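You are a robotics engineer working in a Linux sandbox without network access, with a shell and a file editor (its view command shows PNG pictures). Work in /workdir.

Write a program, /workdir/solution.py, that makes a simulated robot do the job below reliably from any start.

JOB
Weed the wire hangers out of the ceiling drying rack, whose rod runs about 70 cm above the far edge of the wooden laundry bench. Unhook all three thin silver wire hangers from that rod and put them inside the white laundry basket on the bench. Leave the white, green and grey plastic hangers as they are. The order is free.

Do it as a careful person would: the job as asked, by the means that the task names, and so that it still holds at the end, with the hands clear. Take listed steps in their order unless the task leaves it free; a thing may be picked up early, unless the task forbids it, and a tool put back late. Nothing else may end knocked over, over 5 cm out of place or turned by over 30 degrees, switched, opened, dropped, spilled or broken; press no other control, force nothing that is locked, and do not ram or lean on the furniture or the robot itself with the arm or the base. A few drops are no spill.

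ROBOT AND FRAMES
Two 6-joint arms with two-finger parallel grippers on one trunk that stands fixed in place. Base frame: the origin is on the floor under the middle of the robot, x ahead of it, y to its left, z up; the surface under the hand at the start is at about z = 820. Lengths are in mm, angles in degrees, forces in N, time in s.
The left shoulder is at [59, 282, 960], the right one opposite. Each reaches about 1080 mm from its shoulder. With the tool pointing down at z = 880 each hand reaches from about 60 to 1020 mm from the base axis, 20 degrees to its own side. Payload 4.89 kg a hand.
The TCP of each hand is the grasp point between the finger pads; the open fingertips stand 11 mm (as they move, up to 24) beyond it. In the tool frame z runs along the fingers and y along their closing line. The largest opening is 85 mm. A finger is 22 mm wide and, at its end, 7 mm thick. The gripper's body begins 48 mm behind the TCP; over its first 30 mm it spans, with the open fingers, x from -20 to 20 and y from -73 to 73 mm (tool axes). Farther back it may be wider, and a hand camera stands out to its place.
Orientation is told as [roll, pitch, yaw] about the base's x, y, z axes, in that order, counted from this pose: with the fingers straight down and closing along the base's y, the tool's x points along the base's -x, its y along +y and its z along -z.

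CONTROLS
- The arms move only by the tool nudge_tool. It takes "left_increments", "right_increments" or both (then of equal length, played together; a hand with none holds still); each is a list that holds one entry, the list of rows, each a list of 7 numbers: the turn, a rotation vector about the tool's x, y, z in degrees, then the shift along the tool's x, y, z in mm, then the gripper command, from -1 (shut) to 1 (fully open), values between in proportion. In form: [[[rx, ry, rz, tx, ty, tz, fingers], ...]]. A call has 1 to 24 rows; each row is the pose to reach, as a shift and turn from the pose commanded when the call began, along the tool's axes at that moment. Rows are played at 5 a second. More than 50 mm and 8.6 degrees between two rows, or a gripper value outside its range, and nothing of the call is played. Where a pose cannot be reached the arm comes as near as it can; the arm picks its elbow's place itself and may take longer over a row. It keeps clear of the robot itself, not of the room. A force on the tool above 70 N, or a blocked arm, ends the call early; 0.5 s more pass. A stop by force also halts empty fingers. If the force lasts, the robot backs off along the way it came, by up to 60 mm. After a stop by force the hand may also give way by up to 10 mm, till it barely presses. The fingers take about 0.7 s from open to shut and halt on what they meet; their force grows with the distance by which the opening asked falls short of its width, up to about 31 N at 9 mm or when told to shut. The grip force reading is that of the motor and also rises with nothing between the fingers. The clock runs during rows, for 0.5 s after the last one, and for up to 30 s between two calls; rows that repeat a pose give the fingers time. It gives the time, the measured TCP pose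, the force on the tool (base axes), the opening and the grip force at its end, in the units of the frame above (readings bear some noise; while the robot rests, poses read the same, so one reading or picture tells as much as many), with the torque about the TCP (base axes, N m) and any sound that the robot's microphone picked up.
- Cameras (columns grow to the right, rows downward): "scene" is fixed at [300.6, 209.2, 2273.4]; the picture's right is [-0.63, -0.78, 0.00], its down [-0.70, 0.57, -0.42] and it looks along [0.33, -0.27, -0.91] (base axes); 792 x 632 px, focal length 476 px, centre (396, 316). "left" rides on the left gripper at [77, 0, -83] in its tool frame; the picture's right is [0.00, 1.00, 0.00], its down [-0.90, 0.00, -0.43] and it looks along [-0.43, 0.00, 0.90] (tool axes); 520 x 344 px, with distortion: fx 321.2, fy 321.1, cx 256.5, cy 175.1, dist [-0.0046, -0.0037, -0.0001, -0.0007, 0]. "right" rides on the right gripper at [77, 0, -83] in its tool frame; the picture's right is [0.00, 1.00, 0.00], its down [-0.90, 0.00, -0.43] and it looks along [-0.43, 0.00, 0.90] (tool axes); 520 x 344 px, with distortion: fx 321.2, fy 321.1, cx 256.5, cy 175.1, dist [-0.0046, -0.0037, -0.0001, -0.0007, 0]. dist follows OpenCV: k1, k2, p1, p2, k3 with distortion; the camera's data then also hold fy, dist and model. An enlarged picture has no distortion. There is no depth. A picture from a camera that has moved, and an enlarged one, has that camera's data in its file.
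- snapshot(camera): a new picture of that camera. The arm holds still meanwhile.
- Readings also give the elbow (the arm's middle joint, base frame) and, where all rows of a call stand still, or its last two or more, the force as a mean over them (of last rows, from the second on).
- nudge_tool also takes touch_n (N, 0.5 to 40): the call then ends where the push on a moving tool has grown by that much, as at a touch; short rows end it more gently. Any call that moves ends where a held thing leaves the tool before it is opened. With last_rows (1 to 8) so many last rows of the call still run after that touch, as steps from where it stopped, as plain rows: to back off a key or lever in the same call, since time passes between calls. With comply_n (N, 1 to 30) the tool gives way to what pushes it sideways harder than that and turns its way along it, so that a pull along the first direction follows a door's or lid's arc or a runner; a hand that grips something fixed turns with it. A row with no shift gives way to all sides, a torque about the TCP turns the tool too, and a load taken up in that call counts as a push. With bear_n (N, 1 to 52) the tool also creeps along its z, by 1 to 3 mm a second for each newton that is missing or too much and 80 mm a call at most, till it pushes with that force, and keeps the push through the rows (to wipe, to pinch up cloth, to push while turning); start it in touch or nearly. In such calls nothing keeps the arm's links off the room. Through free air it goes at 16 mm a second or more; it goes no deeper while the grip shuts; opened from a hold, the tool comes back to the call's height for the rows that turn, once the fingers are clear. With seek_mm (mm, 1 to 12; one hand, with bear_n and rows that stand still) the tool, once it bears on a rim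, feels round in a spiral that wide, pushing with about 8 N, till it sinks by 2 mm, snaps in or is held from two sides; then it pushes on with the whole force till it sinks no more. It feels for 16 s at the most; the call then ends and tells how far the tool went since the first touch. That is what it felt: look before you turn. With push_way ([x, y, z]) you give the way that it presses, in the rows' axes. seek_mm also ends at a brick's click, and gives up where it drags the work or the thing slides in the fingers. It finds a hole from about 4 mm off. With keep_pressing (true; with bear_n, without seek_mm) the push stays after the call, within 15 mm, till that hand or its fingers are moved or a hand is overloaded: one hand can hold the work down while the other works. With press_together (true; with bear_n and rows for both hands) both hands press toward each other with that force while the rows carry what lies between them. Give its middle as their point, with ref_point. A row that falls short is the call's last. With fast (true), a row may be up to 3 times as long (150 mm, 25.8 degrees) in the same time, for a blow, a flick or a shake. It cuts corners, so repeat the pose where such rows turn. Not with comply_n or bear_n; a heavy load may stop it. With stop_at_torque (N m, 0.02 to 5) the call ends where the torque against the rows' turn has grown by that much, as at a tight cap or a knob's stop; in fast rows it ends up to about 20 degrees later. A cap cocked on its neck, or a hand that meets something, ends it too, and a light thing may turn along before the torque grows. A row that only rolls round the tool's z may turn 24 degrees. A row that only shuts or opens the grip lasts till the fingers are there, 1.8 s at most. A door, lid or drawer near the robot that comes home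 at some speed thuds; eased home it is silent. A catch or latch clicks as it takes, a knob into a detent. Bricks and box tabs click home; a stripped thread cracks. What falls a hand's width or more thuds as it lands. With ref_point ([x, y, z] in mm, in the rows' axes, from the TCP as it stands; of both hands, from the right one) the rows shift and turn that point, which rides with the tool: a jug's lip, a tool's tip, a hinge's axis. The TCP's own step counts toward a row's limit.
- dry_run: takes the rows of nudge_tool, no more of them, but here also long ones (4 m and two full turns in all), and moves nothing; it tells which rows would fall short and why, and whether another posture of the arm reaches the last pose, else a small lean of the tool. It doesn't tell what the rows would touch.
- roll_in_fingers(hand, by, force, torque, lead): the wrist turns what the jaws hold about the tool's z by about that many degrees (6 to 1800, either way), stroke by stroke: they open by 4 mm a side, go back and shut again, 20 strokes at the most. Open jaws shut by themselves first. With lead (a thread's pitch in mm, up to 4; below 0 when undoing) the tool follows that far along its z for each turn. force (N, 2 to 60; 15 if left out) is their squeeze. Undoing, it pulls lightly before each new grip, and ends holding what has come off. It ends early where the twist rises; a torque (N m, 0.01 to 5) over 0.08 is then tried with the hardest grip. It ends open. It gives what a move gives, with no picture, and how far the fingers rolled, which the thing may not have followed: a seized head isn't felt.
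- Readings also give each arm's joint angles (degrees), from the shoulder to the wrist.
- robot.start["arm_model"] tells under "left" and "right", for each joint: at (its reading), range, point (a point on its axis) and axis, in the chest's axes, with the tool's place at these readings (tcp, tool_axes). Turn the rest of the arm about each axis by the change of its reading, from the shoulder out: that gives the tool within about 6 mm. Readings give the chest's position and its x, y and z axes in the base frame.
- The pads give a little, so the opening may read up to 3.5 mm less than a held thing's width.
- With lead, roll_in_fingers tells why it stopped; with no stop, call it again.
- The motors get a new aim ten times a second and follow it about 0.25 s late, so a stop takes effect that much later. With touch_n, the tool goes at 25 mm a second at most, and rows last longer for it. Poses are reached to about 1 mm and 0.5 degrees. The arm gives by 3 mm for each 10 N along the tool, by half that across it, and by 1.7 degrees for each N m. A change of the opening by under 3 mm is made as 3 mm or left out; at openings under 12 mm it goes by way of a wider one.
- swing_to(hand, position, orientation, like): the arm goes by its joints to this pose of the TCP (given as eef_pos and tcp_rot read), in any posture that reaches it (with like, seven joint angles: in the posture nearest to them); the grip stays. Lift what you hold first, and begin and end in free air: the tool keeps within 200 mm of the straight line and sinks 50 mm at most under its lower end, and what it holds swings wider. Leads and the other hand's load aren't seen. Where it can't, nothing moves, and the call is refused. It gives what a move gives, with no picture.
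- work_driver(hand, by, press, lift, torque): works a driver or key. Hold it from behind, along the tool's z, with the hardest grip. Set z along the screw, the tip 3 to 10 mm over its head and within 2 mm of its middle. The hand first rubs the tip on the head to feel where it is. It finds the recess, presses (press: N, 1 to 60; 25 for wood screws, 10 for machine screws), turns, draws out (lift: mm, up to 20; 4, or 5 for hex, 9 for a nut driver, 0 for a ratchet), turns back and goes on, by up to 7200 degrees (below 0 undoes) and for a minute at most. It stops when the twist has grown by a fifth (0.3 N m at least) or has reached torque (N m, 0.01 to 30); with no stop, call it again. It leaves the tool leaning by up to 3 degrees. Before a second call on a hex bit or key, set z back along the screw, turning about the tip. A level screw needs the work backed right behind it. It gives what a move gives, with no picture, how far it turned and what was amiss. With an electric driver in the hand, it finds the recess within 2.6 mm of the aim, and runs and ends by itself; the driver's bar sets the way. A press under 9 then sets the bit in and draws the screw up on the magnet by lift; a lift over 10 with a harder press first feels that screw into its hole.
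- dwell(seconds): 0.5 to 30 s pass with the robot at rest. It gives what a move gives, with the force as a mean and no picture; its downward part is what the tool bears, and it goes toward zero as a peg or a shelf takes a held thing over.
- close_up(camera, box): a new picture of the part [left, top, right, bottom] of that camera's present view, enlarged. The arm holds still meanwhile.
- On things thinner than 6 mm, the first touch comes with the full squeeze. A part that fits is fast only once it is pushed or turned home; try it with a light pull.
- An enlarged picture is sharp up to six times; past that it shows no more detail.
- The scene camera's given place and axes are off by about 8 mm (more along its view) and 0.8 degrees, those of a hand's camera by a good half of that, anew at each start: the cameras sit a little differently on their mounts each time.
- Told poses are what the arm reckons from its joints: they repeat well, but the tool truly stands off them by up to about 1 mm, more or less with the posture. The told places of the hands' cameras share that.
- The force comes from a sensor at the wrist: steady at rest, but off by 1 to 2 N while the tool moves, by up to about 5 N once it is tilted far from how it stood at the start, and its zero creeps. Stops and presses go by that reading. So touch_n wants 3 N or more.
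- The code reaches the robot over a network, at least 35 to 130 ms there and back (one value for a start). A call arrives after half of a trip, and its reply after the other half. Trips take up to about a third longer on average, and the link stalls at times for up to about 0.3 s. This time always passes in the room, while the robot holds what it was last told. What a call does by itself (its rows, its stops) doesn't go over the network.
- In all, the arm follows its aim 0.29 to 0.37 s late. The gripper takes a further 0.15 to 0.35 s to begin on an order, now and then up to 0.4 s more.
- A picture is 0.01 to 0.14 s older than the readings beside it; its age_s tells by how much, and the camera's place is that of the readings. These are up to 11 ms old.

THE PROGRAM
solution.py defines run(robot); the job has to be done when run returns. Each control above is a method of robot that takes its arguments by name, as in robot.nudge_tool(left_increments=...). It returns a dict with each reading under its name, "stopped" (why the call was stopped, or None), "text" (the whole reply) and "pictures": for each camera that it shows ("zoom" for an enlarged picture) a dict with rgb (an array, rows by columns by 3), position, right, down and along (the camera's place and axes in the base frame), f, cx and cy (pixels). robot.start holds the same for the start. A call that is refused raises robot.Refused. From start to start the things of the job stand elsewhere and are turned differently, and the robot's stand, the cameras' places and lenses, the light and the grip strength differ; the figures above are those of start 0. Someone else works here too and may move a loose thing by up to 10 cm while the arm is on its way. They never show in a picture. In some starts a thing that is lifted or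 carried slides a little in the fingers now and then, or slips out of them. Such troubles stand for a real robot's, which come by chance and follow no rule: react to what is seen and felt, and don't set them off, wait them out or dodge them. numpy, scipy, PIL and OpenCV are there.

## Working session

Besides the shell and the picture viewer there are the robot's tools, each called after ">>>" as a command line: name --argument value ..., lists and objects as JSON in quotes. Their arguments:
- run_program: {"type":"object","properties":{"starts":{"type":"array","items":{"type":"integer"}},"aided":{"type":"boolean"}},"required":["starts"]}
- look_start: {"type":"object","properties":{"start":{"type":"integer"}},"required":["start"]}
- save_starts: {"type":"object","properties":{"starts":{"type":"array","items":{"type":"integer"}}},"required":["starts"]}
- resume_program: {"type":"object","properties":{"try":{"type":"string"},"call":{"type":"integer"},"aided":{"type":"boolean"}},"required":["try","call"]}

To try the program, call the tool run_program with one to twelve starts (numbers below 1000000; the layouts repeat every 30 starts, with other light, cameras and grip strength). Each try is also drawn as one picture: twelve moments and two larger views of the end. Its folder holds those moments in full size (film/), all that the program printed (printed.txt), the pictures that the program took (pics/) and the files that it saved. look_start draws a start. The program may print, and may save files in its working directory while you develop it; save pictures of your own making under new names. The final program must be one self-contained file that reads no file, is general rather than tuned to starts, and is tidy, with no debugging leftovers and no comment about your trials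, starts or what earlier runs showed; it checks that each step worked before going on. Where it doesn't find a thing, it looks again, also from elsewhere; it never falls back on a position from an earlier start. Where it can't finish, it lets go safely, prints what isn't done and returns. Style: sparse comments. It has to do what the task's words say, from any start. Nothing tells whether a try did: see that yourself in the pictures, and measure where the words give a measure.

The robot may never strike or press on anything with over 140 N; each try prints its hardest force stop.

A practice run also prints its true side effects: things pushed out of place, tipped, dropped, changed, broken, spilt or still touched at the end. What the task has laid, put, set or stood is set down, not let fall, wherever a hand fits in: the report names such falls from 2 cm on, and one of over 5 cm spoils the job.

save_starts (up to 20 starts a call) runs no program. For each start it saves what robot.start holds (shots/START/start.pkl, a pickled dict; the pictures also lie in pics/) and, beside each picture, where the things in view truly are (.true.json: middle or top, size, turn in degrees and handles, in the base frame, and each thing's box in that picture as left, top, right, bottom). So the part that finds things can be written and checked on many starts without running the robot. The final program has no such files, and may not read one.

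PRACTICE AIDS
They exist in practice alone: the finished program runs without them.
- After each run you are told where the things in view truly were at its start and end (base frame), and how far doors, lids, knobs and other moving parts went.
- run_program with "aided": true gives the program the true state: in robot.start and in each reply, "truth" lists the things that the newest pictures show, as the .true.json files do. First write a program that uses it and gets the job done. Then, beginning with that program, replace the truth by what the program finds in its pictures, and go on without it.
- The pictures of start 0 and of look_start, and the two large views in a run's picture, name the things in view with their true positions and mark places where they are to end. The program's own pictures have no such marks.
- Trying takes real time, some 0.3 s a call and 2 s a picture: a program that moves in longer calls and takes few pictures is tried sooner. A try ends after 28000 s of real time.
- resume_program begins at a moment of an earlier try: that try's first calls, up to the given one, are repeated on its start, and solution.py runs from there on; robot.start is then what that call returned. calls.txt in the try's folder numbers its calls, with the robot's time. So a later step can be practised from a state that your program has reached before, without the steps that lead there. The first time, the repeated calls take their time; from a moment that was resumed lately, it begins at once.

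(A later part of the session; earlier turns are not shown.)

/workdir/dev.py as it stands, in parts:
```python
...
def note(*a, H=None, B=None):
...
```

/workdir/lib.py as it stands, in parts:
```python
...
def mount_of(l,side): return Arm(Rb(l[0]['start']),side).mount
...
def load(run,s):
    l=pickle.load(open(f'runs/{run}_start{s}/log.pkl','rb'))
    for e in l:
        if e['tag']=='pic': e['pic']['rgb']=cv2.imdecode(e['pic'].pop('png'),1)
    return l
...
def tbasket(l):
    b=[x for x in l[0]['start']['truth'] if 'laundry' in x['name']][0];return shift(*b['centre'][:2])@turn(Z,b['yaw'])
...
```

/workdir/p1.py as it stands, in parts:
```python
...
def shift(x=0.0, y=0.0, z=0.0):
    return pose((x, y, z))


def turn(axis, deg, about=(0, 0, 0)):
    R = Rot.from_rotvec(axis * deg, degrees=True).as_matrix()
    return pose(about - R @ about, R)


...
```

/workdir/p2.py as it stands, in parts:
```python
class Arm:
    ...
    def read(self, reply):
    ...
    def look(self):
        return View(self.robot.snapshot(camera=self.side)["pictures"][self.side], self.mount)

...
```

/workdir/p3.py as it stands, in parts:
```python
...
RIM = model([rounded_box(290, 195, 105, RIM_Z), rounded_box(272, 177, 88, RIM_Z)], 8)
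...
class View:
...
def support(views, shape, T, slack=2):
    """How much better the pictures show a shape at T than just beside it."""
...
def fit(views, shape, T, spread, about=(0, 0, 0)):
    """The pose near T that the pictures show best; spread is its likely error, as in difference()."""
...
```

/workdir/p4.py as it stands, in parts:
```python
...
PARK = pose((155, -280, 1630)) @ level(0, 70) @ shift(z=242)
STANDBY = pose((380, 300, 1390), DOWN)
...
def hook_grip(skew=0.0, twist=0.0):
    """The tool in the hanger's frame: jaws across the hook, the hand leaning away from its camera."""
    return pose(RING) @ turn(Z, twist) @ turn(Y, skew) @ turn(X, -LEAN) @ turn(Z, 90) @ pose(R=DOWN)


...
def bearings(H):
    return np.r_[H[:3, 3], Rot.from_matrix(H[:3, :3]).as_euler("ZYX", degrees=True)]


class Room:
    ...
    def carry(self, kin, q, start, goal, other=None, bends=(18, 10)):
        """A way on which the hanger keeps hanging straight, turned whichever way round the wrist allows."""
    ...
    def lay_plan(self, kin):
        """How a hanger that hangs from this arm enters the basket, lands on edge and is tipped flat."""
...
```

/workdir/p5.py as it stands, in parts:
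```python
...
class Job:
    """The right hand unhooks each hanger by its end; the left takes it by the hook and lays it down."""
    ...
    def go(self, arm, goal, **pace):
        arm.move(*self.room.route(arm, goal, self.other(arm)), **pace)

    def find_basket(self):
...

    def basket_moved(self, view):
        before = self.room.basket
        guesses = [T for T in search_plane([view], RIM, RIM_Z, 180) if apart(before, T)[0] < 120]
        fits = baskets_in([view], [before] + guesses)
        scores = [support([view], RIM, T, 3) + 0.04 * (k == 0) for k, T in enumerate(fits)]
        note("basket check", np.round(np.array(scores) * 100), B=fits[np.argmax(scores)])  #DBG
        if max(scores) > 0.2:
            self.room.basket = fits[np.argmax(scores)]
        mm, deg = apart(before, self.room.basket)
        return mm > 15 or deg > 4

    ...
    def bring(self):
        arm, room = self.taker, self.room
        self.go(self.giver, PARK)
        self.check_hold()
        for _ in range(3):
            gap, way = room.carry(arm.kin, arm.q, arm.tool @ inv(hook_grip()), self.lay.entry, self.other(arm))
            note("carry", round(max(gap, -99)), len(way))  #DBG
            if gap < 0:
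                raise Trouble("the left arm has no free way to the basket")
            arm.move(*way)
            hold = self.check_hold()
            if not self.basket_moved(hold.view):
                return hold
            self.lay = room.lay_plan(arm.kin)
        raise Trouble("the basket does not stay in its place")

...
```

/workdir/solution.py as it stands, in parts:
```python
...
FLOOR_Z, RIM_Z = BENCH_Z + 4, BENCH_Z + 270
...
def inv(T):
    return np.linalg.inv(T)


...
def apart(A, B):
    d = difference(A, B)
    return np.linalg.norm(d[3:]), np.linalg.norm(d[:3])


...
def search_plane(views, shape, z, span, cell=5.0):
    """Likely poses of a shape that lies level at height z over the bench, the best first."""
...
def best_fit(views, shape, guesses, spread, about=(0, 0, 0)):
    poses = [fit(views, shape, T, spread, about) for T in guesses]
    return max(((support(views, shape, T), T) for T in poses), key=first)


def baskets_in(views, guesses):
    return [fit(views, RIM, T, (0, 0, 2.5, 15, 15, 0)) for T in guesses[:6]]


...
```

```bash
cd /workdir && cat > v8.py <<'EOF'
from lib import *
import lib,sys
lib.note=lambda *a,**k:None
np.set_printoptions(precision=1,suppress=True,linewidth=200)
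def shifted(view,T):
    gs=[T@shift(x,y) for x,y in itertools.product((0,-17,17),repeat=2)]
    fits=[fit([view],RIM,g,(0,0,1,4,4,0)) for g in gs]
    sc=[support([view],RIM,f,3) for f in fits]
    return max(sc),fits[np.argmax(sc)],sorted(sc)[-2]
for run,s in [a.split(':') for a in sys.argv[1:]]:
    l=load(run,int(s)); m=mount_of(l,'left'); last=None; before=None
    for e in l:
        if e['tag']=='pic': last=e
        if e['tag']=='basket search': before=e['B']
        if e['tag']=='basket check':
            v=View(last['pic'],m)
            t=[x for x in last['truth'] or [] if 'laundry' in x['name']]
            t0=time.time()
            sc,T,s2=shifted(v,e['B'])
            f=lambda B:(np.r_[t[0]['centre'][:2]-B[:2,3],(t[0]['yaw']-bearings(B)[3]+90)%180-90]) if t else None
            print(run,s,last['n'],e['args'][0],f(e['B']),'->',round(sc,2),round(s2,2),f(T),round(time.time()-t0,1))
EOF
python v8.py 058:15 058:0 058:1 058:7 058:3
```

```text
058 15 82 [49. 45. 29.] [-0.6 -0.5  0.6] -> 0.45 0.45 [-0.5 -1.5  0.7] 0.7
058 15 146 [18. 21.] [75.6  5.7  4. ] -> 0.26 0.25 [57.6  5.9  4. ] 0.7
058 15 148 [25. 21. 23. 20.] [54.7  3.8  3.9] -> 0.25 0.24 [36.8 21.5  4. ] 0.7
058 15 150 [27. 23. 25. 11.] [28.3 -4.   3.9] -> 0.27 0.24 [16.9  0.5 -0.1] 0.7
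058 15 156 [31. 27. 17. 21.] [16.6  0.8 -0.2] -> 0.33 0.27 [-1.3  0.3 -0.2] 0.8
058 15 158 [31. 28. 22. 23. 18. 11.] [14.8 19.2 -0.2] -> 0.31 0.28 [-1.2  0.8 -0.1] 0.9
058 15 160 [35. 31. 25. 19. 12. 22.] [16.9  0.9 -0. ] -> 0.31 0.3 [16.9  0.9 -0. ] 1.0
058 15 166 [31. 28. 21. 19. 23. 13.] [14.9 19.4 -0.2] -> 0.31 0.28 [-1.5  0.6 -0.1] 0.9
058 15 168 [35. 31. 25. 20. 16. 22.] [16.5  1.  -0.1] -> 0.31 0.3 [16.5  1.  -0.1] 0.8
058 15 170 [31. 28. 21. 19. 22. 11.] [14.9 18.9 -0.2] -> 0.32 0.28 [-1.  -0.1 -0.2] 0.9
058 15 176 [35. 31. 24. 20. 16. 22.] [16.5  1.4 -0.1] -> 0.31 0.31 [-1.3  0.6 -0.3] 0.8
058 15 178 [32. 28. 22. 18. 23. 15.] [15.3 18.5 -0.3] -> 0.31 0.28 [-1.2 -0.2 -0.2] 0.8
058 15 180 [34. 30. 24. 19. 16. 22.] [16.4  1.4 -0.1] -> 0.3 0.3 [-1.4  0.6 -0.3] 0.7
058 15 186 [31. 28. 21. 18. 22. 12.] [15.2 18.2 -0.1] -> 0.32 0.28 [-0.9 -0.1 -0.2] 0.9
058 15 188 [35. 31. 24. 19. 17. 22.] [16.6  1.6 -0.1] -> 0.31 0.31 [-1.2 -0.1 -0.2] 0.8
058 15 190 [32. 28. 19. 17. 23. 11.] [15.3 17.9 -0.1] -> 0.31 0.28 [-0.9 -0.3 -0.2] 0.9
058 15 196 [35. 31. 26. 20. 17. 23.] [16.7  1.2 -0.2] -> 0.31 0.3 [16.7  1.2 -0.2] 0.8
058 15 198 [31. 27. 21. 17. 23. 13.] [15.1 18.7 -0.2] -> 0.31 0.28 [-1.  -0.4 -0.3] 0.7
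058 15 200 [35. 31. 25. 20. 12. 17.] [16.7  0.4 -0.2] -> 0.31 0.3 [16.7  0.4 -0.2] 0.8
058 15 206 [31. 27. 21. 22. 22. 13.] [15.2 18.9 -0.2] -> 0.32 0.28 [-1.2  0.1 -0.2] 0.8
058 15 208 [35. 31. 19. 17. 23. 12.] [16.3  1.3 -0. ] -> 0.31 0.31 [-1.4  0.5 -0.3] 0.8
058 15 210 [32. 28. 22. 22. 13. 23.] [15.1 18.6 -0.2] -> 0.31 0.28 [-1.   0.3 -0.3] 0.8
058 0 43 [44. 40. 26. 16. 16. 19.] [ 2.8 -1.5  0.6] -> 0.4 0.39 [ 2.7 -1.5  0.6] 0.8
058 0 140 [44. 40. 28. 18. 16. 22.] [ 2.8 -2.2  0.6] -> 0.4 0.4 [ 2.8 -2.2  0.6] 0.8
058 7 43 [52. 48. 18. 18. 31. 28.] [1.4 1.3 0.3] -> 0.48 0.32 [1.4 1.3 0.3] 0.9
058 7 144 [51. 47. 19. 17. 22. 29.] [1.7 0.2 0.2] -> 0.47 0.32 [1.7 0.2 0.2] 0.8
058 3 81 [51. 47. 19. 17. 27. 18.] [-0.5  0.6  0. ] -> 0.47 0.34 [-0.5  0.6  0. ] 0.9
058 3 139 [50. 46. 26. 17. 16. 21.] [-0.5  0.6  0. ] -> 0.46 0.34 [-0.5  0.6  0. ] 0.8
```

```bash
cd /workdir && cat > exp4.py <<'EOF'

def real_run(robot):
    job = Job(robot)
    job.find_basket()
    B = job.room.basket
    job.go(job.taker, STANDBY); job.go(job.giver, PARK)
    robot.snapshot(camera="scene"); note("standby")
    rng = np.random.default_rng(int(abs(B[0, 3]) * 10))
    for k in range(4):
        a = rng.uniform(0, 6.28); r = 0 if k == 0 else rng.uniform(40, 100)
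        fake = shift(r * np.cos(a), r * np.sin(a)) @ B @ turn(Z, 0 if k == 0 else rng.uniform(-10, 10))
        job.room.basket = fake
        try:
            lay = job.room.lay_plan(job.taker.kin)
            job.room.basket = B
            job.go(job.taker, lay.entry @ hook_grip())
        except Trouble as t:
            print(t); continue
        job.taker.look(); robot.snapshot(camera="scene"); note("entry", B=fake)
EOF
cat p1.py p2.py p3.py p4.py p5.py dev.py exp4.py > solution.py
```

```text
(no output)
```

>>> run_program --starts '[0,1,2,4,7,9,12,15,17,21,24,27]' --aided true

```text
start 0: the program ran to its end; ended at 37 s after 22 calls; force stops 0; side effects: none; picture: runs/059_start0/film.png
truly, at the start (base frame, mm): wire hanger middle [940.0, -297.0, 1409.0], turned 4.0 degrees; laundry basket middle [530.0, -51.0, 955.0], turned -12.0 degrees; wire hanger middle [940.0, -210.0, 1409.0], turned 163.0 degrees; wire hanger middle [940.0, -141.0, 1409.0], turned -17.0 degrees; plastic hanger middle [940.0, 289.0, 1410.0], turned -175.0 degrees
truly, at the end (base frame, mm): wire hanger middle [940.0, -297.0, 1409.0], turned 4.0 degrees; laundry basket middle [530.0, -51.0, 955.0], turned -12.0 degrees; wire hanger middle [940.0, -210.0, 1409.0], turned 163.0 degrees; wire hanger middle [940.0, -141.0, 1409.0], turned -17.0 degrees

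start 1: the program ran to its end; ended at 34 s after 20 calls; force stops 0; side effects: none; picture: runs/059_start1/film.png
truly, at the start (base frame, mm): wire hanger middle [940.0, -397.0, 1409.0], turned 4.0 degrees; laundry basket middle [357.0, -420.0, 955.0], turned 89.0 degrees; wire hanger middle [940.0, -310.0, 1409.0], turned 163.0 degrees; wire hanger middle [940.0, -241.0, 1409.0], turned -17.0 degrees; plastic hanger middle [592.0, 415.0, 823.0], turned -90.0 degrees; plastic hanger middle [940.0, 289.0, 1410.0], turned 3.0 degrees; sponge middle [300.0, 300.0, 836.0]
truly, at the end (base frame, mm): wire hanger middle [940.0, -397.0, 1409.0], turned 4.0 degrees; laundry basket middle [357.0, -420.0, 955.0], turned 89.0 degrees; wire hanger middle [940.0, -310.0, 1409.0], turned 163.0 degrees; wire hanger middle [940.0, -241.0, 1409.0], turned -17.0 degrees
the floor of the basket is out of reach

start 2: the program ran to its end; ended at 54 s after 24 calls; force stops 0; side effects: none; picture: runs/059_start2/film.png
truly, at the start (base frame, mm): wire hanger middle [940.0, -297.0, 1409.0], turned 4.0 degrees; laundry basket middle [357.0, -157.0, 955.0], turned 90.0 degrees; wire hanger middle [940.0, -211.0, 1409.0], turned 163.0 degrees; wire hanger middle [940.0, -141.0, 1409.0], turned -17.0 degrees; plastic hanger middle [940.0, 289.0, 1410.0], turned -176.0 degrees
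truly, at the end (base frame, mm): wire hanger middle [940.0, -297.0, 1409.0], turned 4.0 degrees; laundry basket middle [357.0, -157.0, 955.0], turned 90.0 degrees; wire hanger middle [940.0, -211.0, 1409.0], turned 163.0 degrees; wire hanger middle [940.0, -141.0, 1409.0], turned -17.0 degrees

start 4: the program ran to its end; ended at 51 s after 24 calls; force stops 0; side effects: none; picture: runs/059_start4/film.png
truly, at the start (base frame, mm): wire hanger middle [940.0, -197.0, 1409.0], turned 4.0 degrees; laundry basket middle [358.0, -160.0, 955.0], turned -90.0 degrees; wire hanger middle [940.0, -110.0, 1409.0], turned 163.0 degrees; wire hanger middle [940.0, -41.0, 1409.0], turned -17.0 degrees; peg jaw middle [615.0, -322.0, 825.0], turned to -0.0 degrees (shut 0.0, open 16.0); clothes peg middle [609.0, -328.0, 825.0], turned -15.0 degrees; clothes peg middle [692.0, -281.0, 825.0], turned -70.0 degrees; peg jaw middle [700.0, -283.0, 825.0], turned to -0.0 degrees (shut 0.0, open 16.0)
truly, at the end (base frame, mm): wire hanger middle [940.0, -197.0, 1409.0], turned 4.0 degrees; laundry basket middle [358.0, -160.0, 955.0], turned -90.0 degrees; wire hanger middle [940.0, -110.0, 1409.0], turned 163.0 degrees; wire hanger middle [940.0, -41.0, 1409.0], turned -17.0 degrees
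truly, parts that move: peg jaw turns from 0 (shut) to 16 (open) degrees: -0 at the start, -0 to -0 on the way, -0 at the end; peg jaw turns from 0 (shut) to 16 (open) degrees: -0 at the start, -0 to -0 on the way, -0 at the end

start 7: the program ran to its end; ended at 35 s after 22 calls; force stops 0; side effects: none; picture: runs/059_start7/film.png
truly, at the start (base frame, mm): wire hanger middle [940.0, -397.0, 1409.0], turned 4.0 degrees; laundry basket middle [352.0, -135.0, 955.0], turned 83.0 degrees; wire hanger middle [940.0, -310.0, 1409.0], turned 163.0 degrees; wire hanger middle [940.0, -241.0, 1409.0], turned -17.0 degrees; plastic hanger middle [592.0, 415.0, 823.0], turned -90.0 degrees; plastic hanger middle [940.0, 289.0, 1410.0], turned 3.0 degrees
truly, at the end (base frame, mm): wire hanger middle [940.0, -397.0, 1409.0], turned 4.0 degrees; laundry basket middle [352.0, -135.0, 955.0], turned 83.0 degrees; wire hanger middle [940.0, -310.0, 1409.0], turned 163.0 degrees; wire hanger middle [940.0, -241.0, 1409.0], turned -17.0 degrees

start 9: the program ran to its end; ended at 44 s after 23 calls; force stops 0; side effects: none; picture: runs/059_start9/film.png
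truly, at the start (base frame, mm): wire hanger middle [940.0, -197.0, 1409.0], turned 4.0 degrees; laundry basket middle [380.0, -89.0, 955.0], turned -90.0 degrees; wire hanger middle [940.0, -110.0, 1409.0], turned 163.0 degrees; wire hanger middle [940.0, -41.0, 1409.0], turned -17.0 degrees
truly, at the end (base frame, mm): wire hanger middle [940.0, -197.0, 1409.0], turned 4.0 degrees; laundry basket middle [380.0, -89.0, 955.0], turned -90.0 degrees; wire hanger middle [940.0, -110.0, 1409.0], turned 163.0 degrees; wire hanger middle [940.0, -41.0, 1409.0], turned -17.0 degrees

start 12: the program ran to its end; ended at 33 s after 22 calls; force stops 0; side effects: none; picture: runs/059_start12/film.png
truly, at the start (base frame, mm): wire hanger middle [940.0, -197.0, 1409.0], turned 4.0 degrees; laundry basket middle [374.0, 107.0, 955.0], turned -91.0 degrees; wire hanger middle [940.0, -110.0, 1409.0], turned 163.0 degrees; wire hanger middle [940.0, -41.0, 1409.0], turned -17.0 degrees; clothes peg middle [609.0, -227.0, 825.0], turned -15.0 degrees; peg jaw middle [615.0, -221.0, 825.0], turned to -0.0 degrees (shut 0.0, open 16.0)
truly, at the end (base frame, mm): wire hanger middle [940.0, -197.0, 1409.0], turned 4.0 degrees; laundry basket middle [374.0, 107.0, 955.0], turned -91.0 degrees; wire hanger middle [940.0, -110.0, 1409.0], turned 163.0 degrees; wire hanger middle [940.0, -41.0, 1409.0], turned -17.0 degrees
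truly, parts that move: peg jaw turns from 0 (shut) to 16 (open) degrees: -0 at the start, -0 to -0 on the way, -0 at the end

start 15: the program ran to its end; ended at 38 s after 22 calls; force stops 0; side effects: none; picture: runs/059_start15/film.png
truly, at the start (base frame, mm): wire hanger middle [940.0, -297.0, 1409.0], turned 4.0 degrees; laundry basket middle [336.0, -110.0, 955.0], turned 92.0 degrees; wire hanger middle [940.0, -210.0, 1409.0], turned 163.0 degrees; wire hanger middle [940.0, -141.0, 1409.0], turned -17.0 degrees; plastic hanger middle [940.0, 289.0, 1410.0], turned -175.0 degrees
truly, at the end (base frame, mm): wire hanger middle [940.0, -297.0, 1409.0], turned 4.0 degrees; laundry basket middle [336.0, -110.0, 955.0], turned 92.0 degrees; wire hanger middle [940.0, -210.0, 1409.0], turned 163.0 degrees; wire hanger middle [940.0, -141.0, 1409.0], turned -17.0 degrees

start 17: the program ran to its end; ended at 61 s after 25 calls; force stops 0; side effects: none; picture: runs/059_start17/film.png
truly, at the start (base frame, mm): wire hanger middle [940.0, -197.0, 1409.0], turned 4.0 degrees; laundry basket middle [407.0, -154.0, 955.0], turned -92.0 degrees; wire hanger middle [940.0, -110.0, 1409.0], turned 163.0 degrees; wire hanger middle [940.0, -41.0, 1409.0], turned -17.0 degrees
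truly, at the end (base frame, mm): wire hanger middle [940.0, -197.0, 1409.0], turned 4.0 degrees; laundry basket middle [407.0, -154.0, 955.0], turned -92.0 degrees; wire hanger middle [940.0, -110.0, 1409.0], turned 163.0 degrees; wire hanger middle [940.0, -41.0, 1409.0], turned -17.0 degrees

start 21: the program ran to its end; ended at 55 s after 24 calls; force stops 0; side effects: none; picture: runs/059_start21/film.png
truly, at the start (base frame, mm): wire hanger middle [940.0, -297.0, 1409.0], turned 4.0 degrees; laundry basket middle [380.0, -145.0, 955.0], turned -90.0 degrees; wire hanger middle [940.0, -210.0, 1409.0], turned 163.0 degrees; wire hanger middle [940.0, -141.0, 1409.0], turned -17.0 degrees; peg jaw middle [615.0, -387.0, 825.0], turned to -0.0 degrees (shut 0.0, open 16.0); clothes peg middle [609.0, -393.0, 825.0], turned -15.0 degrees; plastic hanger middle [940.0, 289.0, 1410.0], turned -175.0 degrees; clothes peg middle [692.0, -346.0, 825.0], turned -70.0 degrees
truly, at the end (base frame, mm): wire hanger middle [940.0, -297.0, 1409.0], turned 4.0 degrees; laundry basket middle [380.0, -145.0, 955.0], turned -90.0 degrees; wire hanger middle [940.0, -210.0, 1409.0], turned 163.0 degrees; wire hanger middle [940.0, -141.0, 1409.0], turned -17.0 degrees
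truly, parts that move: peg jaw turns from 0 (shut) to 16 (open) degrees: -0 at the start, -0 to -0 on the way, -0 at the end

start 24: the program ran to its end; ended at 43 s after 23 calls; force stops 0; side effects: none; picture: runs/059_start24/film.png
truly, at the start (base frame, mm): wire hanger middle [940.0, -297.0, 1409.0], turned 4.0 degrees; laundry basket middle [337.0, -250.0, 955.0], turned -90.0 degrees; wire hanger middle [940.0, -210.0, 1409.0], turned 163.0 degrees; wire hanger middle [940.0, -141.0, 1409.0], turned -17.0 degrees; plastic hanger middle [940.0, 289.0, 1410.0], turned -175.0 degrees
truly, at the end (base frame, mm): wire hanger middle [940.0, -297.0, 1409.0], turned 4.0 degrees; laundry basket middle [337.0, -250.0, 955.0], turned -90.0 degrees; wire hanger middle [940.0, -210.0, 1409.0], turned 163.0 degrees; wire hanger middle [940.0, -141.0, 1409.0], turned -17.0 degrees

start 27: the program ran to its end; ended at 59 s after 26 calls; force stops 0; side effects: none; picture: runs/059_start27/film.png
truly, at the start (base frame, mm): wire hanger middle [940.0, -197.0, 1409.0], turned 4.0 degrees; laundry basket middle [380.0, -182.0, 955.0], turned -90.0 degrees; wire hanger middle [940.0, -110.0, 1409.0], turned 163.0 degrees; wire hanger middle [940.0, -41.0, 1409.0], turned -17.0 degrees; peg jaw middle [615.0, -424.0, 825.0], turned to -0.0 degrees (shut 0.0, open 16.0); clothes peg middle [609.0, -430.0, 825.0], turned -15.0 degrees
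truly, at the end (base frame, mm): wire hanger middle [940.0, -197.0, 1409.0], turned 4.0 degrees; laundry basket middle [380.0, -182.0, 955.0], turned -90.0 degrees; wire hanger middle [940.0, -110.0, 1409.0], turned 163.0 degrees; wire hanger middle [940.0, -41.0, 1409.0], turned -17.0 degrees
truly, parts that move: peg jaw turns from 0 (shut) to 16 (open) degrees: -0 at the start, -0 to -0 on the way, -0 at the end
```

```bash
cd /workdir && cp old/final_v8.py solution.py && cat > v9.py <<'EOF'
from lib import *
import lib,sys
lib.note=lambda *a,**k:None
np.set_printoptions(precision=0,suppress=True,linewidth=200)
def again(views,before,lim=150):
    guesses=[T for T in search_plane(views,RIM,RIM_Z,180) if apart(before,T)[0]<lim]
    fits=baskets_in(views,[before]+guesses)
    sc=[support(views,RIM,T,3)+0.04*(k==0) for k,T in enumerate(fits)]
    return max(sc),fits[np.argmax(sc)]
for s in map(int,sys.argv[2:]):
    l=load(sys.argv[1],s); m=mount_of(l,'left'); P={}; TB=tbasket(l)
    f=lambda B:np.r_[TB[:2,3]-B[:2,3],(bearings(TB)[3]-bearings(B)[3]+90)%180-90]
    rng=np.random.default_rng(s)
    for e in l:
        if e['tag']=='pic': P[e['cam']]=e['pic']
        if e['tag']=='basket search':
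            B=e['B']; v=View(P['scene']); sc,Bs=best_fit([v],RIM,[B],(0,0,1,12,12,0))
            sm=inv(v.pose)@B@inv(Bs)@v.pose
            print(s,'found',f(B),'scene',round(sc,2),f(Bs))
        if e['tag']=='standby':
            v=View(P['scene'],sm); out=[]
            for k in range(3):
                a=rng.uniform(0,6.3); r=100*(k>0)
                sc,T=again([v],shift(r*np.cos(a),r*np.sin(a))@B); out+=[round(sc,2),f(T)]
            print('   standby',*out)
        if e['tag']=='entry':
            h=View(P['left'],m); v=View(P['scene'],sm)
            a,b=again([h],e['B']),again([h,v],e['B'])
            print('   fake',f(e['B']),'hand',round(a[0],2),f(a[1]),'both',round(b[0],2),f(b[1]),flush=True)
EOF
(OMP_NUM_THREADS=1 python v9.py 059 0 1 2 4 7 9 > /tmp/a.txt 2>&1 & OMP_NUM_THREADS=1 python v9.py 059 12 15 17 21 24 27 > /tmp/b.txt 2>&1; wait; cat /tmp/a.txt /tmp/b.txt)
```

```text
0 found [3. 0. 0.] scene 0.48 [-23.   5.   0.]
   standby 0.53 [3. 0. 0.] 0.49 [3. 0. 0.] 0.49 [3. 0. 0.]
   fake [3. 0. 0.] hand 0.41 [ 2. -1.  1.] both 0.41 [ 2. -1.  1.]
   fake [-5. 58. -4.] hand 0.42 [ 3. -2.  0.] both 0.38 [ 2. -1.  0.]
   fake [-22.  57.   2.] hand 0.42 [ 2. -2.  0.] both 0.4 [ 2. -1.  0.]
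   fake [20. 89.  8.] hand 0.41 [ 1. -3.  1.] both 0.39 [ 2. -1.  0.]
1 found [ 3.  0. -0.] scene 0.44 [ 9.  4. -1.]
   standby 0.54 [ 3.  0. -0.] 0.5 [ 3.  1. -0.] 0.5 [ 3.  1. -0.]
   fake [ 3.  0. -0.] hand 0.43 [-1.  4.  0.] both 0.37 [-0.  2.  0.]
   fake [ 80. -21.   5.] hand 0.43 [0. 5. 0.] both 0.37 [0. 1. 0.]
   fake [ 33. -34.  10.] hand 0.41 [-1.  3. -0.] both 0.34 [-1.  1. -0.]
2 found [ 0. -2.  0.] scene 0.49 [-20.  16.   0.]
   standby 0.58 [ 0. -2.  0.] 0.55 [ 0. -1.  0.] 0.55 [ 0. -1.  0.]
   fake [ 0. -2.  0.] hand 0.51 [1. 2. 1.] both 0.5 [1. 1. 1.]
   fake [ 76. -11.   8.] hand 0.48 [2. 1. 1.] both 0.42 [1. 1. 0.]
   fake [21. 92. -2.] hand 0.31 [-1. -4.  0.] both 0.41 [-0. -1.  0.]
   fake [ 31. -71.   4.] hand 0.51 [1. 2. 0.] both 0.46 [1. 1. 0.]
4 found [-1. -1.  0.] scene 0.19 [-13. -14.  -0.]
   standby 0.28 [47. -3. -0.] 0.28 [65. -2. -0.] 0.28 [47. -3. -0.]
   fake [-1. -1.  0.] hand 0.53 [-2.  3.  0.] both 0.35 [-2.  1.  0.]
   fake [-66.  19.  -8.] hand 0.29 [3. 4. 0.] both 0.17 [-34.  27.  -8.]
   fake [ -5. -44.   9.] hand 0.5 [-2. -0.  0.] both 0.33 [-2. -0.  0.]
   fake [-21. -38.   4.] hand 0.55 [-3. -0. -0.] both 0.37 [-2. -0.  0.]
7 found [ 1. -0. -1.] scene 0.18 [  5. -26.  -1.]
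   standby 0.27 [-1. -0.  0.] 0.24 [-1.  0.  0.] 0.24 [-1.  0.  0.]
   fake [ 1. -0. -1.] hand 0.5 [2. 1. 0.] both 0.33 [ 1.  0. -0.]
   fake [-14. -64.   3.] hand 0.49 [ 2.  2. -0.] both 0.29 [ 1.  0. -0.]
   fake [-38. -28.  -8.] hand 0.43 [2. 1. 0.] both 0.28 [ 1. -0. -0.]
   fake [-56. -52.   1.] hand 0.42 [ 2.  1. -0.] both 0.29 [ 1.  0. -0.]
9 found [-1. -0. -0.] scene 0.4 [-15. -12.   0.]
   standby 0.53 [-1. -0. -0.] 0.49 [-1. -1. -0.] 0.49 [-1. -1. -0.]
   fake [-1. -0. -0.] hand 0.58 [2. 0. 0.] both 0.46 [ 0. -1. -0.]
   fake [93. -6. -0.] hand 0.4 [3. 2. 0.] both 0.36 [ 0. -1. -1.]
   fake [-28.  92.   7.] hand 0.5 [ 2. -0.  0.] both 0.45 [-0. -0. -0.]
   fake [-16.  90.  -8.] hand 0.34 [-1. -1. -0.] both 0.4 [-1. -1. -0.]
12 found [ 1. -0. -0.] scene 0.55 [-7. 10.  0.]
   standby 0.59 [ 1. -0. -0.] 0.55 [ 1. -0.  0.] 0.55 [ 1. -0.  0.]
   fake [ 1. -0. -0.] hand 0.5 [ 1.  1. -0.] both 0.5 [ 1. -0. -0.]
   fake [12. 80. -2.] hand 0.44 [ 1. -0. -0.] both 0.44 [ 1. -0. -0.]
   fake [54. 28.  4.] hand 0.46 [ 1. -1. -0.] both 0.5 [ 1. -0.  0.]
   fake [28. 54.  6.] hand 0.45 [ 1. -0. -0.] both 0.43 [ 0. -0.  0.]
15 found [ 0. -1.  1.] scene 0.32 [  8. -18.   1.]
   standby 0.36 [ 0. -1.  1.] 0.32 [ 1. -1.  0.] 0.32 [ 1. -1.  0.]
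   fake [ 0. -1.  1.] hand 0.49 [-1.  0.  1.] both 0.4 [-1. -1.  1.]
   fake [ 86. -14.   8.] hand 0.48 [-0.  0.  1.] both 0.37 [-0. -0.  1.]
   fake [-38. -82.   7.] hand 0.4 [-1.  0.  1.] both 0.35 [-1.  0.  0.]
   fake [-33. -25.  -2.] hand 0.44 [-1. -0.  1.] both 0.41 [-1. -1.  1.]
17 found [ 2. -2. -0.] scene 0.43 [17. -5.  0.]
   standby 0.54 [ 2. -1. -0.] 0.5 [ 3. -1. -0.] 0.5 [ 3. -1. -0.]
   fake [ 2. -2. -0.] hand 0.48 [-2. -3. -0.] both 0.39 [-1.  3. -0.]
   fake [-8. 62. -1.] hand 0.41 [-0. -2. -0.] both 0.44 [ 1.  3. -0.]
   fake [-49. -65.   0.] hand 0.42 [-2. -1. -0.] both 0.4 [-1. -1. -0.]
   fake [-22.  45.  -0.] hand 0.36 [ 0. -2. -0.] both 0.45 [ 1.  2. -0.]
21 found [ 0. -0.  0.] scene 0.51 [13. -6.  0.]
   standby 0.42 [ 0. -0.  0.] 0.38 [ 0. -0.  0.] 0.38 [ 0. -0.  0.]
   fake [ 0. -0.  0.] hand 0.48 [2. 1. 0.] both 0.44 [1. 0. 0.]
   fake [79. 40. -4.] hand 0.38 [-3.  0.  0.] both 0.42 [-1. -0. -1.]
   fake [64. 33.  6.] hand 0.42 [2. 1. 0.] both 0.45 [1. 0. 0.]
   fake [-10. -57.   4.] hand 0.44 [ 2.  0. -0.] both 0.45 [1. 0. 0.]
24 found [ 0.  1. -0.] scene 0.33 [-17.  -1.  -0.]
   standby 0.47 [ 0.  1. -1.] 0.43 [ 0.  0. -1.] 0.43 [ 0.  0. -1.]
   fake [ 0.  1. -0.] hand 0.35 [ 1.  4. -0.] both 0.41 [ 0.  1. -0.]
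   fake [32. 34.  5.] hand 0.34 [ 2.  3. -0.] both 0.37 [ 1.  1. -0.]
   fake [-33.  62.   5.] hand 0.34 [ 1.  4. -0.] both 0.38 [ 1.  2. -0.]
   fake [-45.  35.  -1.] hand 0.28 [-17.  19.  -0.] both 0.35 [ 0.  1. -0.]
27 found [1. 2. 0.] scene 0.43 [-18.   1.   0.]
   standby 0.51 [ 1.  2. -0.] 0.47 [1. 2. 0.] 0.47 [1. 2. 0.]
   fake [1. 2. 0.] hand 0.45 [-4. -3. -0.] both 0.32 [-4. -3. -0.]
   fake [41. 22. -1.] hand 0.4 [-5. -2. -0.] both 0.35 [-2.  0. -1.]
   fake [ 16. -82.  -8.] hand 0.49 [ 0.  2. -0.] both 0.39 [ 1.  2. -0.]
   fake [-34.  39.   8.] hand 0.39 [-4. -1. -0.] both 0.23 [ 3. -3.  0.]
```

```bash
cd /workdir && cat ed.py && python - <<'EOF'
import re
s=open('p5.py').read()
s=s.replace("def basket_moved(self, view):","def basket_moved(self, view, tolerance):")
s=s.replace("apart(before, T)[0] < 120]","apart(before, T)[0] < 150]")
s=s.replace("return mm > 15 or deg > 4","return mm > tolerance or deg > 4")
s=s.replace("""        for _ in range(3):
            gap, way = room.carry(""","""        for tolerance in (15, 22, 30):
            gap, way = room.carry(""")
s=s.replace("self.basket_moved(hold.view)","self.basket_moved(hold.view, tolerance)")
open('p5.py','w').write(s)
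EOF
cat > exp5.py <<'EOF'

_bring = Job.bring
def bring(self):
    if not getattr(self, 'faked', 0) and self.laid == 1:
        self.faked = 1
        B = self.room.basket
        rng = np.random.default_rng(int(abs(B[0, 3]) * 10))
        for _ in range(9):
            a = rng.uniform(0, 6.28); r = rng.uniform(60, 100)
            self.room.basket = shift(r * np.cos(a), r * np.sin(a)) @ B @ turn(Z, rng.uniform(-10, 10))
            try:
                self.lay = self.room.lay_plan(self.taker.kin); break
            except Trouble: pass
        note("FAKE", B=self.room.basket)
    return _bring(self)
Job.bring = bring
EOF
cat p1.py p2.py p3.py p4.py p5.py dev.py exp5.py > solution.py; cat sum.sh
```

```text
def sub(f,a,b,n=1):
    s=open(f).read(); assert s.count(a)>=1,(f,a); open(f,'w').write(s.replace(a,b) if n==0 else s.replace(a,b,n))
def between(f,a,b,new):
    s=open(f).read(); i=s.index(a); j=s.index(b,i) if b else len(s); open(f,'w').write(s[:i]+new+s[j:])
#!/bin/sh
for d in /workdir/runs/$1_start*; do echo "== $d"; grep -h -E "${2:-!!|route gap|short right|short left [^s]|free}" $d/log.txt | cut -c1-170; done
```

>>> run_program --starts '[0,1,4,7,15,24]' --aided true

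```text
start 0: the program ran to its end; ended at 379 s after 183 calls; force stops 0; side effects: none; picture: runs/060_start0/film.png
truly, at the start (base frame, mm): wire hanger middle [940.0, -297.0, 1409.0], turned 4.0 degrees; laundry basket middle [530.0, -51.0, 955.0], turned -12.0 degrees; wire hanger middle [940.0, -210.0, 1409.0], turned 163.0 degrees; wire hanger middle [940.0, -141.0, 1409.0], turned -17.0 degrees; plastic hanger middle [940.0, 289.0, 1410.0], turned -175.0 degrees
truly, at the end (base frame, mm): wire hanger middle [524.0, -72.0, 826.0], turned 169.0 degrees; laundry basket middle [530.0, -51.0, 955.0], turned -12.0 degrees; wire hanger middle [522.0, -69.0, 830.0], turned -11.0 degrees; wire hanger middle [523.0, -60.0, 834.0], turned 168.0 degrees; plastic hanger middle [940.0, 21.0, 1405.0], turned 167.0 degrees; plastic hanger middle [940.0, 43.0, 1410.0], turned -12.0 degrees; plastic hanger middle [940.0, 0.0, 1410.0], turned -15.0 degrees; plastic hanger middle [940.0, -21.0, 1410.0], turned -16.0 degrees; plastic hanger middle [940.0, 102.0, 1410.0], turned -1.0 degrees
truly, parts that move: right rack extension slides from -190 (shut) to 120 (open) mm: 0 at the start, 0 to 0 on the way, 0 at the end; peg jaw turns from 0 (shut) to 16 (open) degrees: -0 at the start, -0 to -0 on the way, -0 at the end; peg jaw turns from 0 (shut) to 16 (open) degrees: -0 at the start, -0 to -0 on the way, -0 at the end; peg jaw turns from 0 (shut) to 16 (open) degrees: -0 at the start, -0 to -0 on the way, -0 at the end; peg jaw turns from 0 (shut) to 16 (open) degrees: -0 at the start, -0 to -0 on the way, -0 at the end; peg jaw turns from 0 (shut) to 16 (open) degrees: -0 at the start, -0 to -0 on the way, -0 at the end; drying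 rack slides from 0 (shut) to 850 (open) mm: -0 at the start, -0 to -0 on the way, -0 at the end; peg jaw turns from 0 (shut) to 16 (open) degrees: -0 at the start, -0 to -0 on the way, -0 at the end
Done: all 3 wire hangers lie in the basket.

start 1: the program ran to its end; ended at 408 s after 187 calls; force stops 0; side effects: none; picture: runs/060_start1/film.png
truly, at the start (base frame, mm): wire hanger middle [940.0, -397.0, 1409.0], turned 4.0 degrees; laundry basket middle [357.0, -420.0, 955.0], turned 89.0 degrees; wire hanger middle [940.0, -310.0, 1409.0], turned 163.0 degrees; wire hanger middle [940.0, -241.0, 1409.0], turned -17.0 degrees; plastic hanger middle [592.0, 415.0, 823.0], turned -90.0 degrees; plastic hanger middle [940.0, 289.0, 1410.0], turned 3.0 degrees; sponge middle [300.0, 300.0, 836.0]
truly, at the end (base frame, mm): wire hanger middle [330.0, -398.0, 826.0], turned 88.0 degrees; laundry basket middle [357.0, -417.0, 955.0], turned 89.0 degrees; wire hanger middle [330.0, -406.0, 830.0], turned -86.0 degrees; wire hanger middle [356.0, -402.0, 834.0], turned 94.0 degrees
truly, parts that move: right rack extension slides from -190 (shut) to 120 (open) mm: 0 at the start, 0 to 0 on the way, 0 at the end; peg jaw turns from 0 (shut) to 16 (open) degrees: -0 at the start, -0 to -0 on the way, -0 at the end; peg jaw turns from 0 (shut) to 16 (open) degrees: -0 at the start, -0 to -0 on the way, -0 at the end; peg jaw turns from 0 (shut) to 16 (open) degrees: -0 at the start, -0 to -0 on the way, -0 at the end; peg jaw turns from 0 (shut) to 16 (open) degrees: -0 at the start, -0 to -0 on the way, -0 at the end; peg jaw turns from 0 (shut) to 16 (open) degrees: -0 at the start, -0 to -0 on the way, -0 at the end; peg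 jaw turns from 0 (shut) to 16 (open) degrees: -0 at the start, -0 to -0 on the way, -0 at the end; drying rack slides from 0 (shut) to 850 (open) mm: -0 at the start, -0 to -0 on the way, -0 at the end
A hanger slipped in the left hand inside the basket and was let go there.
Done: all 3 wire hangers lie in the basket.

start 4: the program ran to its end; ended at 279 s after 135 calls; force stops 0; side effects: none; picture: runs/060_start4/film.png
truly, at the start (base frame, mm): wire hanger middle [940.0, -197.0, 1409.0], turned 4.0 degrees; laundry basket middle [358.0, -160.0, 955.0], turned -90.0 degrees; wire hanger middle [940.0, -110.0, 1409.0], turned 163.0 degrees; wire hanger middle [940.0, -41.0, 1409.0], turned -17.0 degrees; peg jaw middle [615.0, -322.0, 825.0], turned to -0.0 degrees (shut 0.0, open 16.0); clothes peg middle [609.0, -328.0, 825.0], turned -15.0 degrees; clothes peg middle [692.0, -281.0, 825.0], turned -70.0 degrees; peg jaw middle [700.0, -283.0, 825.0], turned to -0.0 degrees (shut 0.0, open 16.0)
truly, at the end (base frame, mm): wire hanger middle [381.0, -181.0, 826.0], turned -85.0 degrees; laundry basket middle [359.0, -173.0, 955.0], turned -91.0 degrees; wire hanger middle [465.0, -188.0, 918.0], turned -93.0 degrees; wire hanger middle [940.0, -41.0, 1409.0], turned -17.0 degrees; peg jaw middle [615.0, -322.0, 825.0], turned to -0.0 degrees (shut 0.0, open 16.0); clothes peg middle [609.0, -328.0, 825.0], turned -15.0 degrees; clothes peg middle [692.0, -281.0, 825.0], turned -70.0 degrees; peg jaw middle [700.0, -283.0, 825.0], turned to -0.0 degrees (shut 0.0, open 16.0)
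truly, parts that move: peg jaw turns from 0 (shut) to 16 (open) degrees: -0 at the start, -0 to -0 on the way, -0 at the end; peg jaw turns from 0 (shut) to 16 (open) degrees: -0 at the start, -0 to -0 on the way, -0 at the end; right rack extension slides from -190 (shut) to 120 (open) mm: 0 at the start, 0 to 0 on the way, 0 at the end; peg jaw turns from 0 (shut) to 16 (open) degrees: -0 at the start, -0 to -0 on the way, -0 at the end; peg jaw turns from 0 (shut) to 16 (open) degrees: -0 at the start, -0 to -0 on the way, -0 at the end; peg jaw turns from 0 (shut) to 16 (open) degrees: -0 at the start, -0 to -0 on the way, -0 at the end; peg jaw turns from 0 (shut) to 16 (open) degrees: -0 at the start, -0 to -0 on the way, -0 at the end; peg jaw turns from 0 (shut) to 16 (open) degrees: -0 at the start, -0 to -0 on the way, -0 at the end
Setback: the left arm has no free way to the basket.
Setback: the left arm has no free way to the basket.
Setback: the left arm has no free way to the basket.
Setback: the left arm has no free way to the basket.
Setback: the left arm has no free way to the basket.
Setback: the left arm has no free way to the basket.
Setback: the left arm has no free way to the basket.
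Setback: the left arm has no free way to the basket.
Not done: of 3 wire hangers, 2 taken off the rod, 1 seen in the basket.

start 7: the program ran to its end; ended at 368 s after 181 calls; force stops 0; side effects: none; picture: runs/060_start7/film.png
truly, at the start (base frame, mm): wire hanger middle [940.0, -397.0, 1409.0], turned 4.0 degrees; laundry basket middle [352.0, -135.0, 955.0], turned 83.0 degrees; wire hanger middle [940.0, -310.0, 1409.0], turned 163.0 degrees; wire hanger middle [940.0, -241.0, 1409.0], turned -17.0 degrees; plastic hanger middle [592.0, 415.0, 823.0], turned -90.0 degrees; plastic hanger middle [940.0, 289.0, 1410.0], turned 3.0 degrees
truly, at the end (base frame, mm): wire hanger middle [379.0, -147.0, 826.0], turned -92.0 degrees; laundry basket middle [357.0, -136.0, 955.0], turned 84.0 degrees; wire hanger middle [376.0, -139.0, 830.0], turned 85.0 degrees; wire hanger middle [365.0, -139.0, 834.0], turned -95.0 degrees
truly, parts that move: right rack extension slides from -190 (shut) to 120 (open) mm: 0 at the start, 0 to 0 on the way, 0 at the end; peg jaw turns from 0 (shut) to 16 (open) degrees: -0 at the start, -0 to -0 on the way, -0 at the end; peg jaw turns from 0 (shut) to 16 (open) degrees: -0 at the start, -0 to -0 on the way, -0 at the end; peg jaw turns from 0 (shut) to 16 (open) degrees: -0 at the start, -0 to -0 on the way, -0 at the end; peg jaw turns from 0 (shut) to 16 (open) degrees: -0 at the start, -0 to -0 on the way, -0 at the end; peg jaw turns from 0 (shut) to 16 (open) degrees: -0 at the start, -0 to -0 on the way, -0 at the end; peg jaw turns from 0 (shut) to 16 (open) degrees: -0 at the start, -0 to -0 on the way, -0 at the end; drying rack slides from 0 (shut) to 850 (open) mm: -0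 at the start, -0 to -0 on the way, -0 at the end
Done: all 3 wire hangers lie in the basket.

start 15: the program ran to its end; ended at 388 s after 181 calls; force stops 0; side effects: none; picture: runs/060_start15/film.png
truly, at the start (base frame, mm): wire hanger middle [940.0, -297.0, 1409.0], turned 4.0 degrees; laundry basket middle [336.0, -110.0, 955.0], turned 92.0 degrees; wire hanger middle [940.0, -210.0, 1409.0], turned 163.0 degrees; wire hanger middle [940.0, -141.0, 1409.0], turned -17.0 degrees; plastic hanger middle [940.0, 289.0, 1410.0], turned -175.0 degrees
truly, at the end (base frame, mm): wire hanger middle [358.0, -120.0, 826.0], turned -82.0 degrees; laundry basket middle [336.0, -110.0, 955.0], turned 92.0 degrees; wire hanger middle [356.0, -109.0, 830.0], turned 93.0 degrees; wire hanger middle [345.0, -114.0, 834.0], turned -87.0 degrees
truly, parts that move: right rack extension slides from -190 (shut) to 120 (open) mm: 0 at the start, 0 to 0 on the way, 0 at the end; peg jaw turns from 0 (shut) to 16 (open) degrees: -0 at the start, -0 to -0 on the way, -0 at the end; peg jaw turns from 0 (shut) to 16 (open) degrees: -0 at the start, -0 to -0 on the way, -0 at the end; peg jaw turns from 0 (shut) to 16 (open) degrees: -0 at the start, -0 to -0 on the way, -0 at the end; peg jaw turns from 0 (shut) to 16 (open) degrees: -0 at the start, -0 to -0 on the way, -0 at the end; peg jaw turns from 0 (shut) to 16 (open) degrees: -0 at the start, -0 to -0 on the way, -0 at the end; peg jaw turns from 0 (shut) to 16 (open) degrees: -0 at the start, -0 to -0 on the way, -0 at the end; peg jaw turns from 0 (shut) to 16 (open) degrees: -0 at the start, -0 to -0 on the way, -0 at the end
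Done: all 3 wire hangers lie in the basket.

start 24: the program ran to its end; ended at 424 s after 187 calls; force stops 0; side effects: none; picture: runs/060_start24/film.png
truly, at the start (base frame, mm): wire hanger middle [940.0, -297.0, 1409.0], turned 4.0 degrees; laundry basket middle [337.0, -250.0, 955.0], turned -90.0 degrees; wire hanger middle [940.0, -210.0, 1409.0], turned 163.0 degrees; wire hanger middle [940.0, -141.0, 1409.0], turned -17.0 degrees; plastic hanger middle [940.0, 289.0, 1410.0], turned -175.0 degrees
truly, at the end (base frame, mm): wire hanger middle [309.0, -252.0, 826.0], turned 89.0 degrees; laundry basket middle [337.0, -250.0, 955.0], turned -90.0 degrees; wire hanger middle [310.0, -268.0, 830.0], turned -93.0 degrees; wire hanger middle [327.0, -259.0, 834.0], turned 88.0 degrees
truly, parts that move: right rack extension slides from -190 (shut) to 120 (open) mm: 0 at the start, 0 to 0 on the way, 0 at the end; peg jaw turns from 0 (shut) to 16 (open) degrees: -0 at the start, -0 to -0 on the way, -0 at the end; peg jaw turns from 0 (shut) to 16 (open) degrees: -0 at the start, -0 to -0 on the way, -0 at the end; peg jaw turns from 0 (shut) to 16 (open) degrees: -0 at the start, -0 to -0 on the way, -0 at the end; peg jaw turns from 0 (shut) to 16 (open) degrees: -0 at the start, -0 to -0 on the way, -0 at the end; peg jaw turns from 0 (shut) to 16 (open) degrees: -0 at the start, -0 to -0 on the way, -0 at the end; peg jaw turns from 0 (shut) to 16 (open) degrees: -0 at the start, -0 to -0 on the way, -0 at the end; peg jaw turns from 0 (shut) to 16 (open) degrees: -0 at the start, -0 to -0 on the way, -0 at the end
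Done: all 3 wire hangers lie in the basket.
```

```bash
cd /workdir && cp old/final_v8.py solution.py; grep -n -A40 FAKE runs/060_start4/log.txt | cut -c1-200; grep -A12 FAKE runs/060_start1/log.txt | cut -c1-200;  grep -h "meeting\|lay " runs/060_start4/log.txt
```

```text
52: 94  196.4 FAKE err [25.7 65. ] 3.7
53- 96  201.8 hold 53.3 0.55 [ 0.3 -0.8  0.3 -0.5 -1.9  0.5] err [ 1.2 -2.2 -0. ] -0.0 12 [1142.0, 1446.0]
54- 96  201.8 carry 18 58
55-100  216.9 hold 53.3 0.49 [-0.1 -1.2  0.4 -1.  -0.6  0.7] err [ 0.4 -2.2  0.9] 0.4 11 [1117.0, 1413.0]
56-100  216.9 basket check [14. 15. 35. 17. 23.] err [3.9 2.6] 0.2
57-100  216.9 lay [ 1. -0.] [ 47.7  14.8   0.  -12.   82.   -7.    0.   42.1]
58-100  216.9 carry -99 28
59-100  216.9 !! setback the left arm has no free way to the basket
60-104  224.0 hold 53.3 0.49 [-0.4 -1.   0.3 -1.3  0.5 -0.5] err [ 1.2 -3.6  1.9] 0.4 11 [1117.0, 1413.0]
61-104  224.0 carry -99 28
62-104  224.0 !! setback the left arm has no free way to the basket
63-108  229.2 hold 53.3 0.49 [-0.1 -1.   0.3 -1.8 -0.5  0.7] err [ 1.6 -2.   0.7] 0.5 11 [1117.0, 1413.0]
64-108  229.2 carry -99 28
65-108  229.2 !! setback the left arm has no free way to the basket
66-112  234.4 hold 53.3 0.5 [-0.2 -0.4  0.4 -2.2 -0.2  0.4] err [ 2.8 -2.3  1. ] 0.4 11 [1117.0, 1413.0]
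67-112  234.4 carry -99 28
68-112  234.4 !! setback the left arm has no free way to the basket
69-116  239.0 hold 53.3 0.51 [-0.1 -1.6  0.1 -2.5 -0.6  0.7] err [ 1.4 -2.   0.6] 0.6 11 [1117.0, 1413.0]
70-116  239.0 carry -99 28
71-116  239.0 !! setback the left arm has no free way to the basket
72-120  244.1 hold 53.3 0.5 [-0.2 -0.8  0.3 -1.9 -0.6  1.4] err [ 1.9 -1.8 -0. ] 0.4 11 [1117.0, 1413.0]
73-120  244.1 carry -99 28
74-120  244.1 !! setback the left arm has no free way to the basket
75-124  249.2 hold 53.3 0.5 [-0.2 -0.8  0.3 -1.9 -0.6  1.4] err [ 1.9 -1.8 -0. ] 0.4 11 [1117.0, 1413.0]
76-124  249.2 carry -99 28
77-124  249.2 !! setback the left arm has no free way to the basket
78-128  254.4 hold 53.3 0.49 [-0.2 -0.8  0.3 -1.9 -0.6  1.4] err [ 1.9 -1.8 -0. ] 0.4 11 [1118.0, 1413.0]
79-128  254.4 carry -99 28
80-128  254.4 !! setback the left arm has no free way to the basket
81-133  274.3 short left stopped in row 21 (left hand): the force on the tool changed b 25 0 [0.4, -0.3, 0.7]
103  220.1 FAKE err [79.3  1.5] 5.4
103  220.1 route gap right -18.882173485503188 -21.882173485503188
105  224.6 hold 53.2 0.63 [ 0.6 -1.6 -0.4 -0.6 -0.4  0.2] err [-0.9 -1.1  0.6] 0.2 14 [1128.0, 1445.0]
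105  224.6 carry 18 62
109  240.4 hold 52.4 0.55 [ 0.4 -5.3 -1.  -0.9 -0.8 -0.6] err [-0.9  1.2 -0.6] 0.5 26 [1110.0, 1491.0]
109  240.4 basket check [20. 19. 34. 22. 18. 18.] err [-0.4  2.7] -0.0
109  240.4 lay [-1.  0.] [  32.3   13.2   20.    30.    66.     0.     0.  -122.8]
109  240.4 carry 18 5
111  243.9 hold 52.4 0.56 [ 0.2 -8.6 -1.9 -1.3 -0.1 -2.1] err [-0.6  0.8 -0.7] -0.1 22 [1114.0, 1477.0]
111  243.9 basket check [35. 32. 25. 25. 21. 18.] err [-0.7  3.6] 0.0
111  243.9 landing 8.6 1.9 True 8.6 (18, (62, -7, 4))
113  256.8 short left stopped in row 24 (left hand): the force on the tool changed b 4 0 [0.2, -2.2, 0.3]
113  256.8 down 9 rise 2
 14   28.2 lay [ 1. -0.] [ 47.7  15.4   0.  -12.   82.   -7.    0.   41.6]
 14   28.2 meeting [ 480.   80. 1215.   45.   12.   -0.] 37 [ 12.2   4.1   0.   54.6  68.   70.5 150.7]
 71  144.5 lay [ 1. -0.] [ 47.7  15.3   0.  -12.   82.   -7.    0.   41.6]
 71  144.5 meeting [ 480.   80. 1215.   45.   12.   -0.] 37 [ 12.2   4.1   0.   54.6  68.   70.5 150.7]
 94  196.4 lay [-1.   0.1] [  47.7   23.5    0.    12.    82.   -14.     0.  -132. ]
100  216.9 lay [ 1. -0.] [ 47.7  14.8   0.  -12.   82.   -7.    0.   42.1]
```

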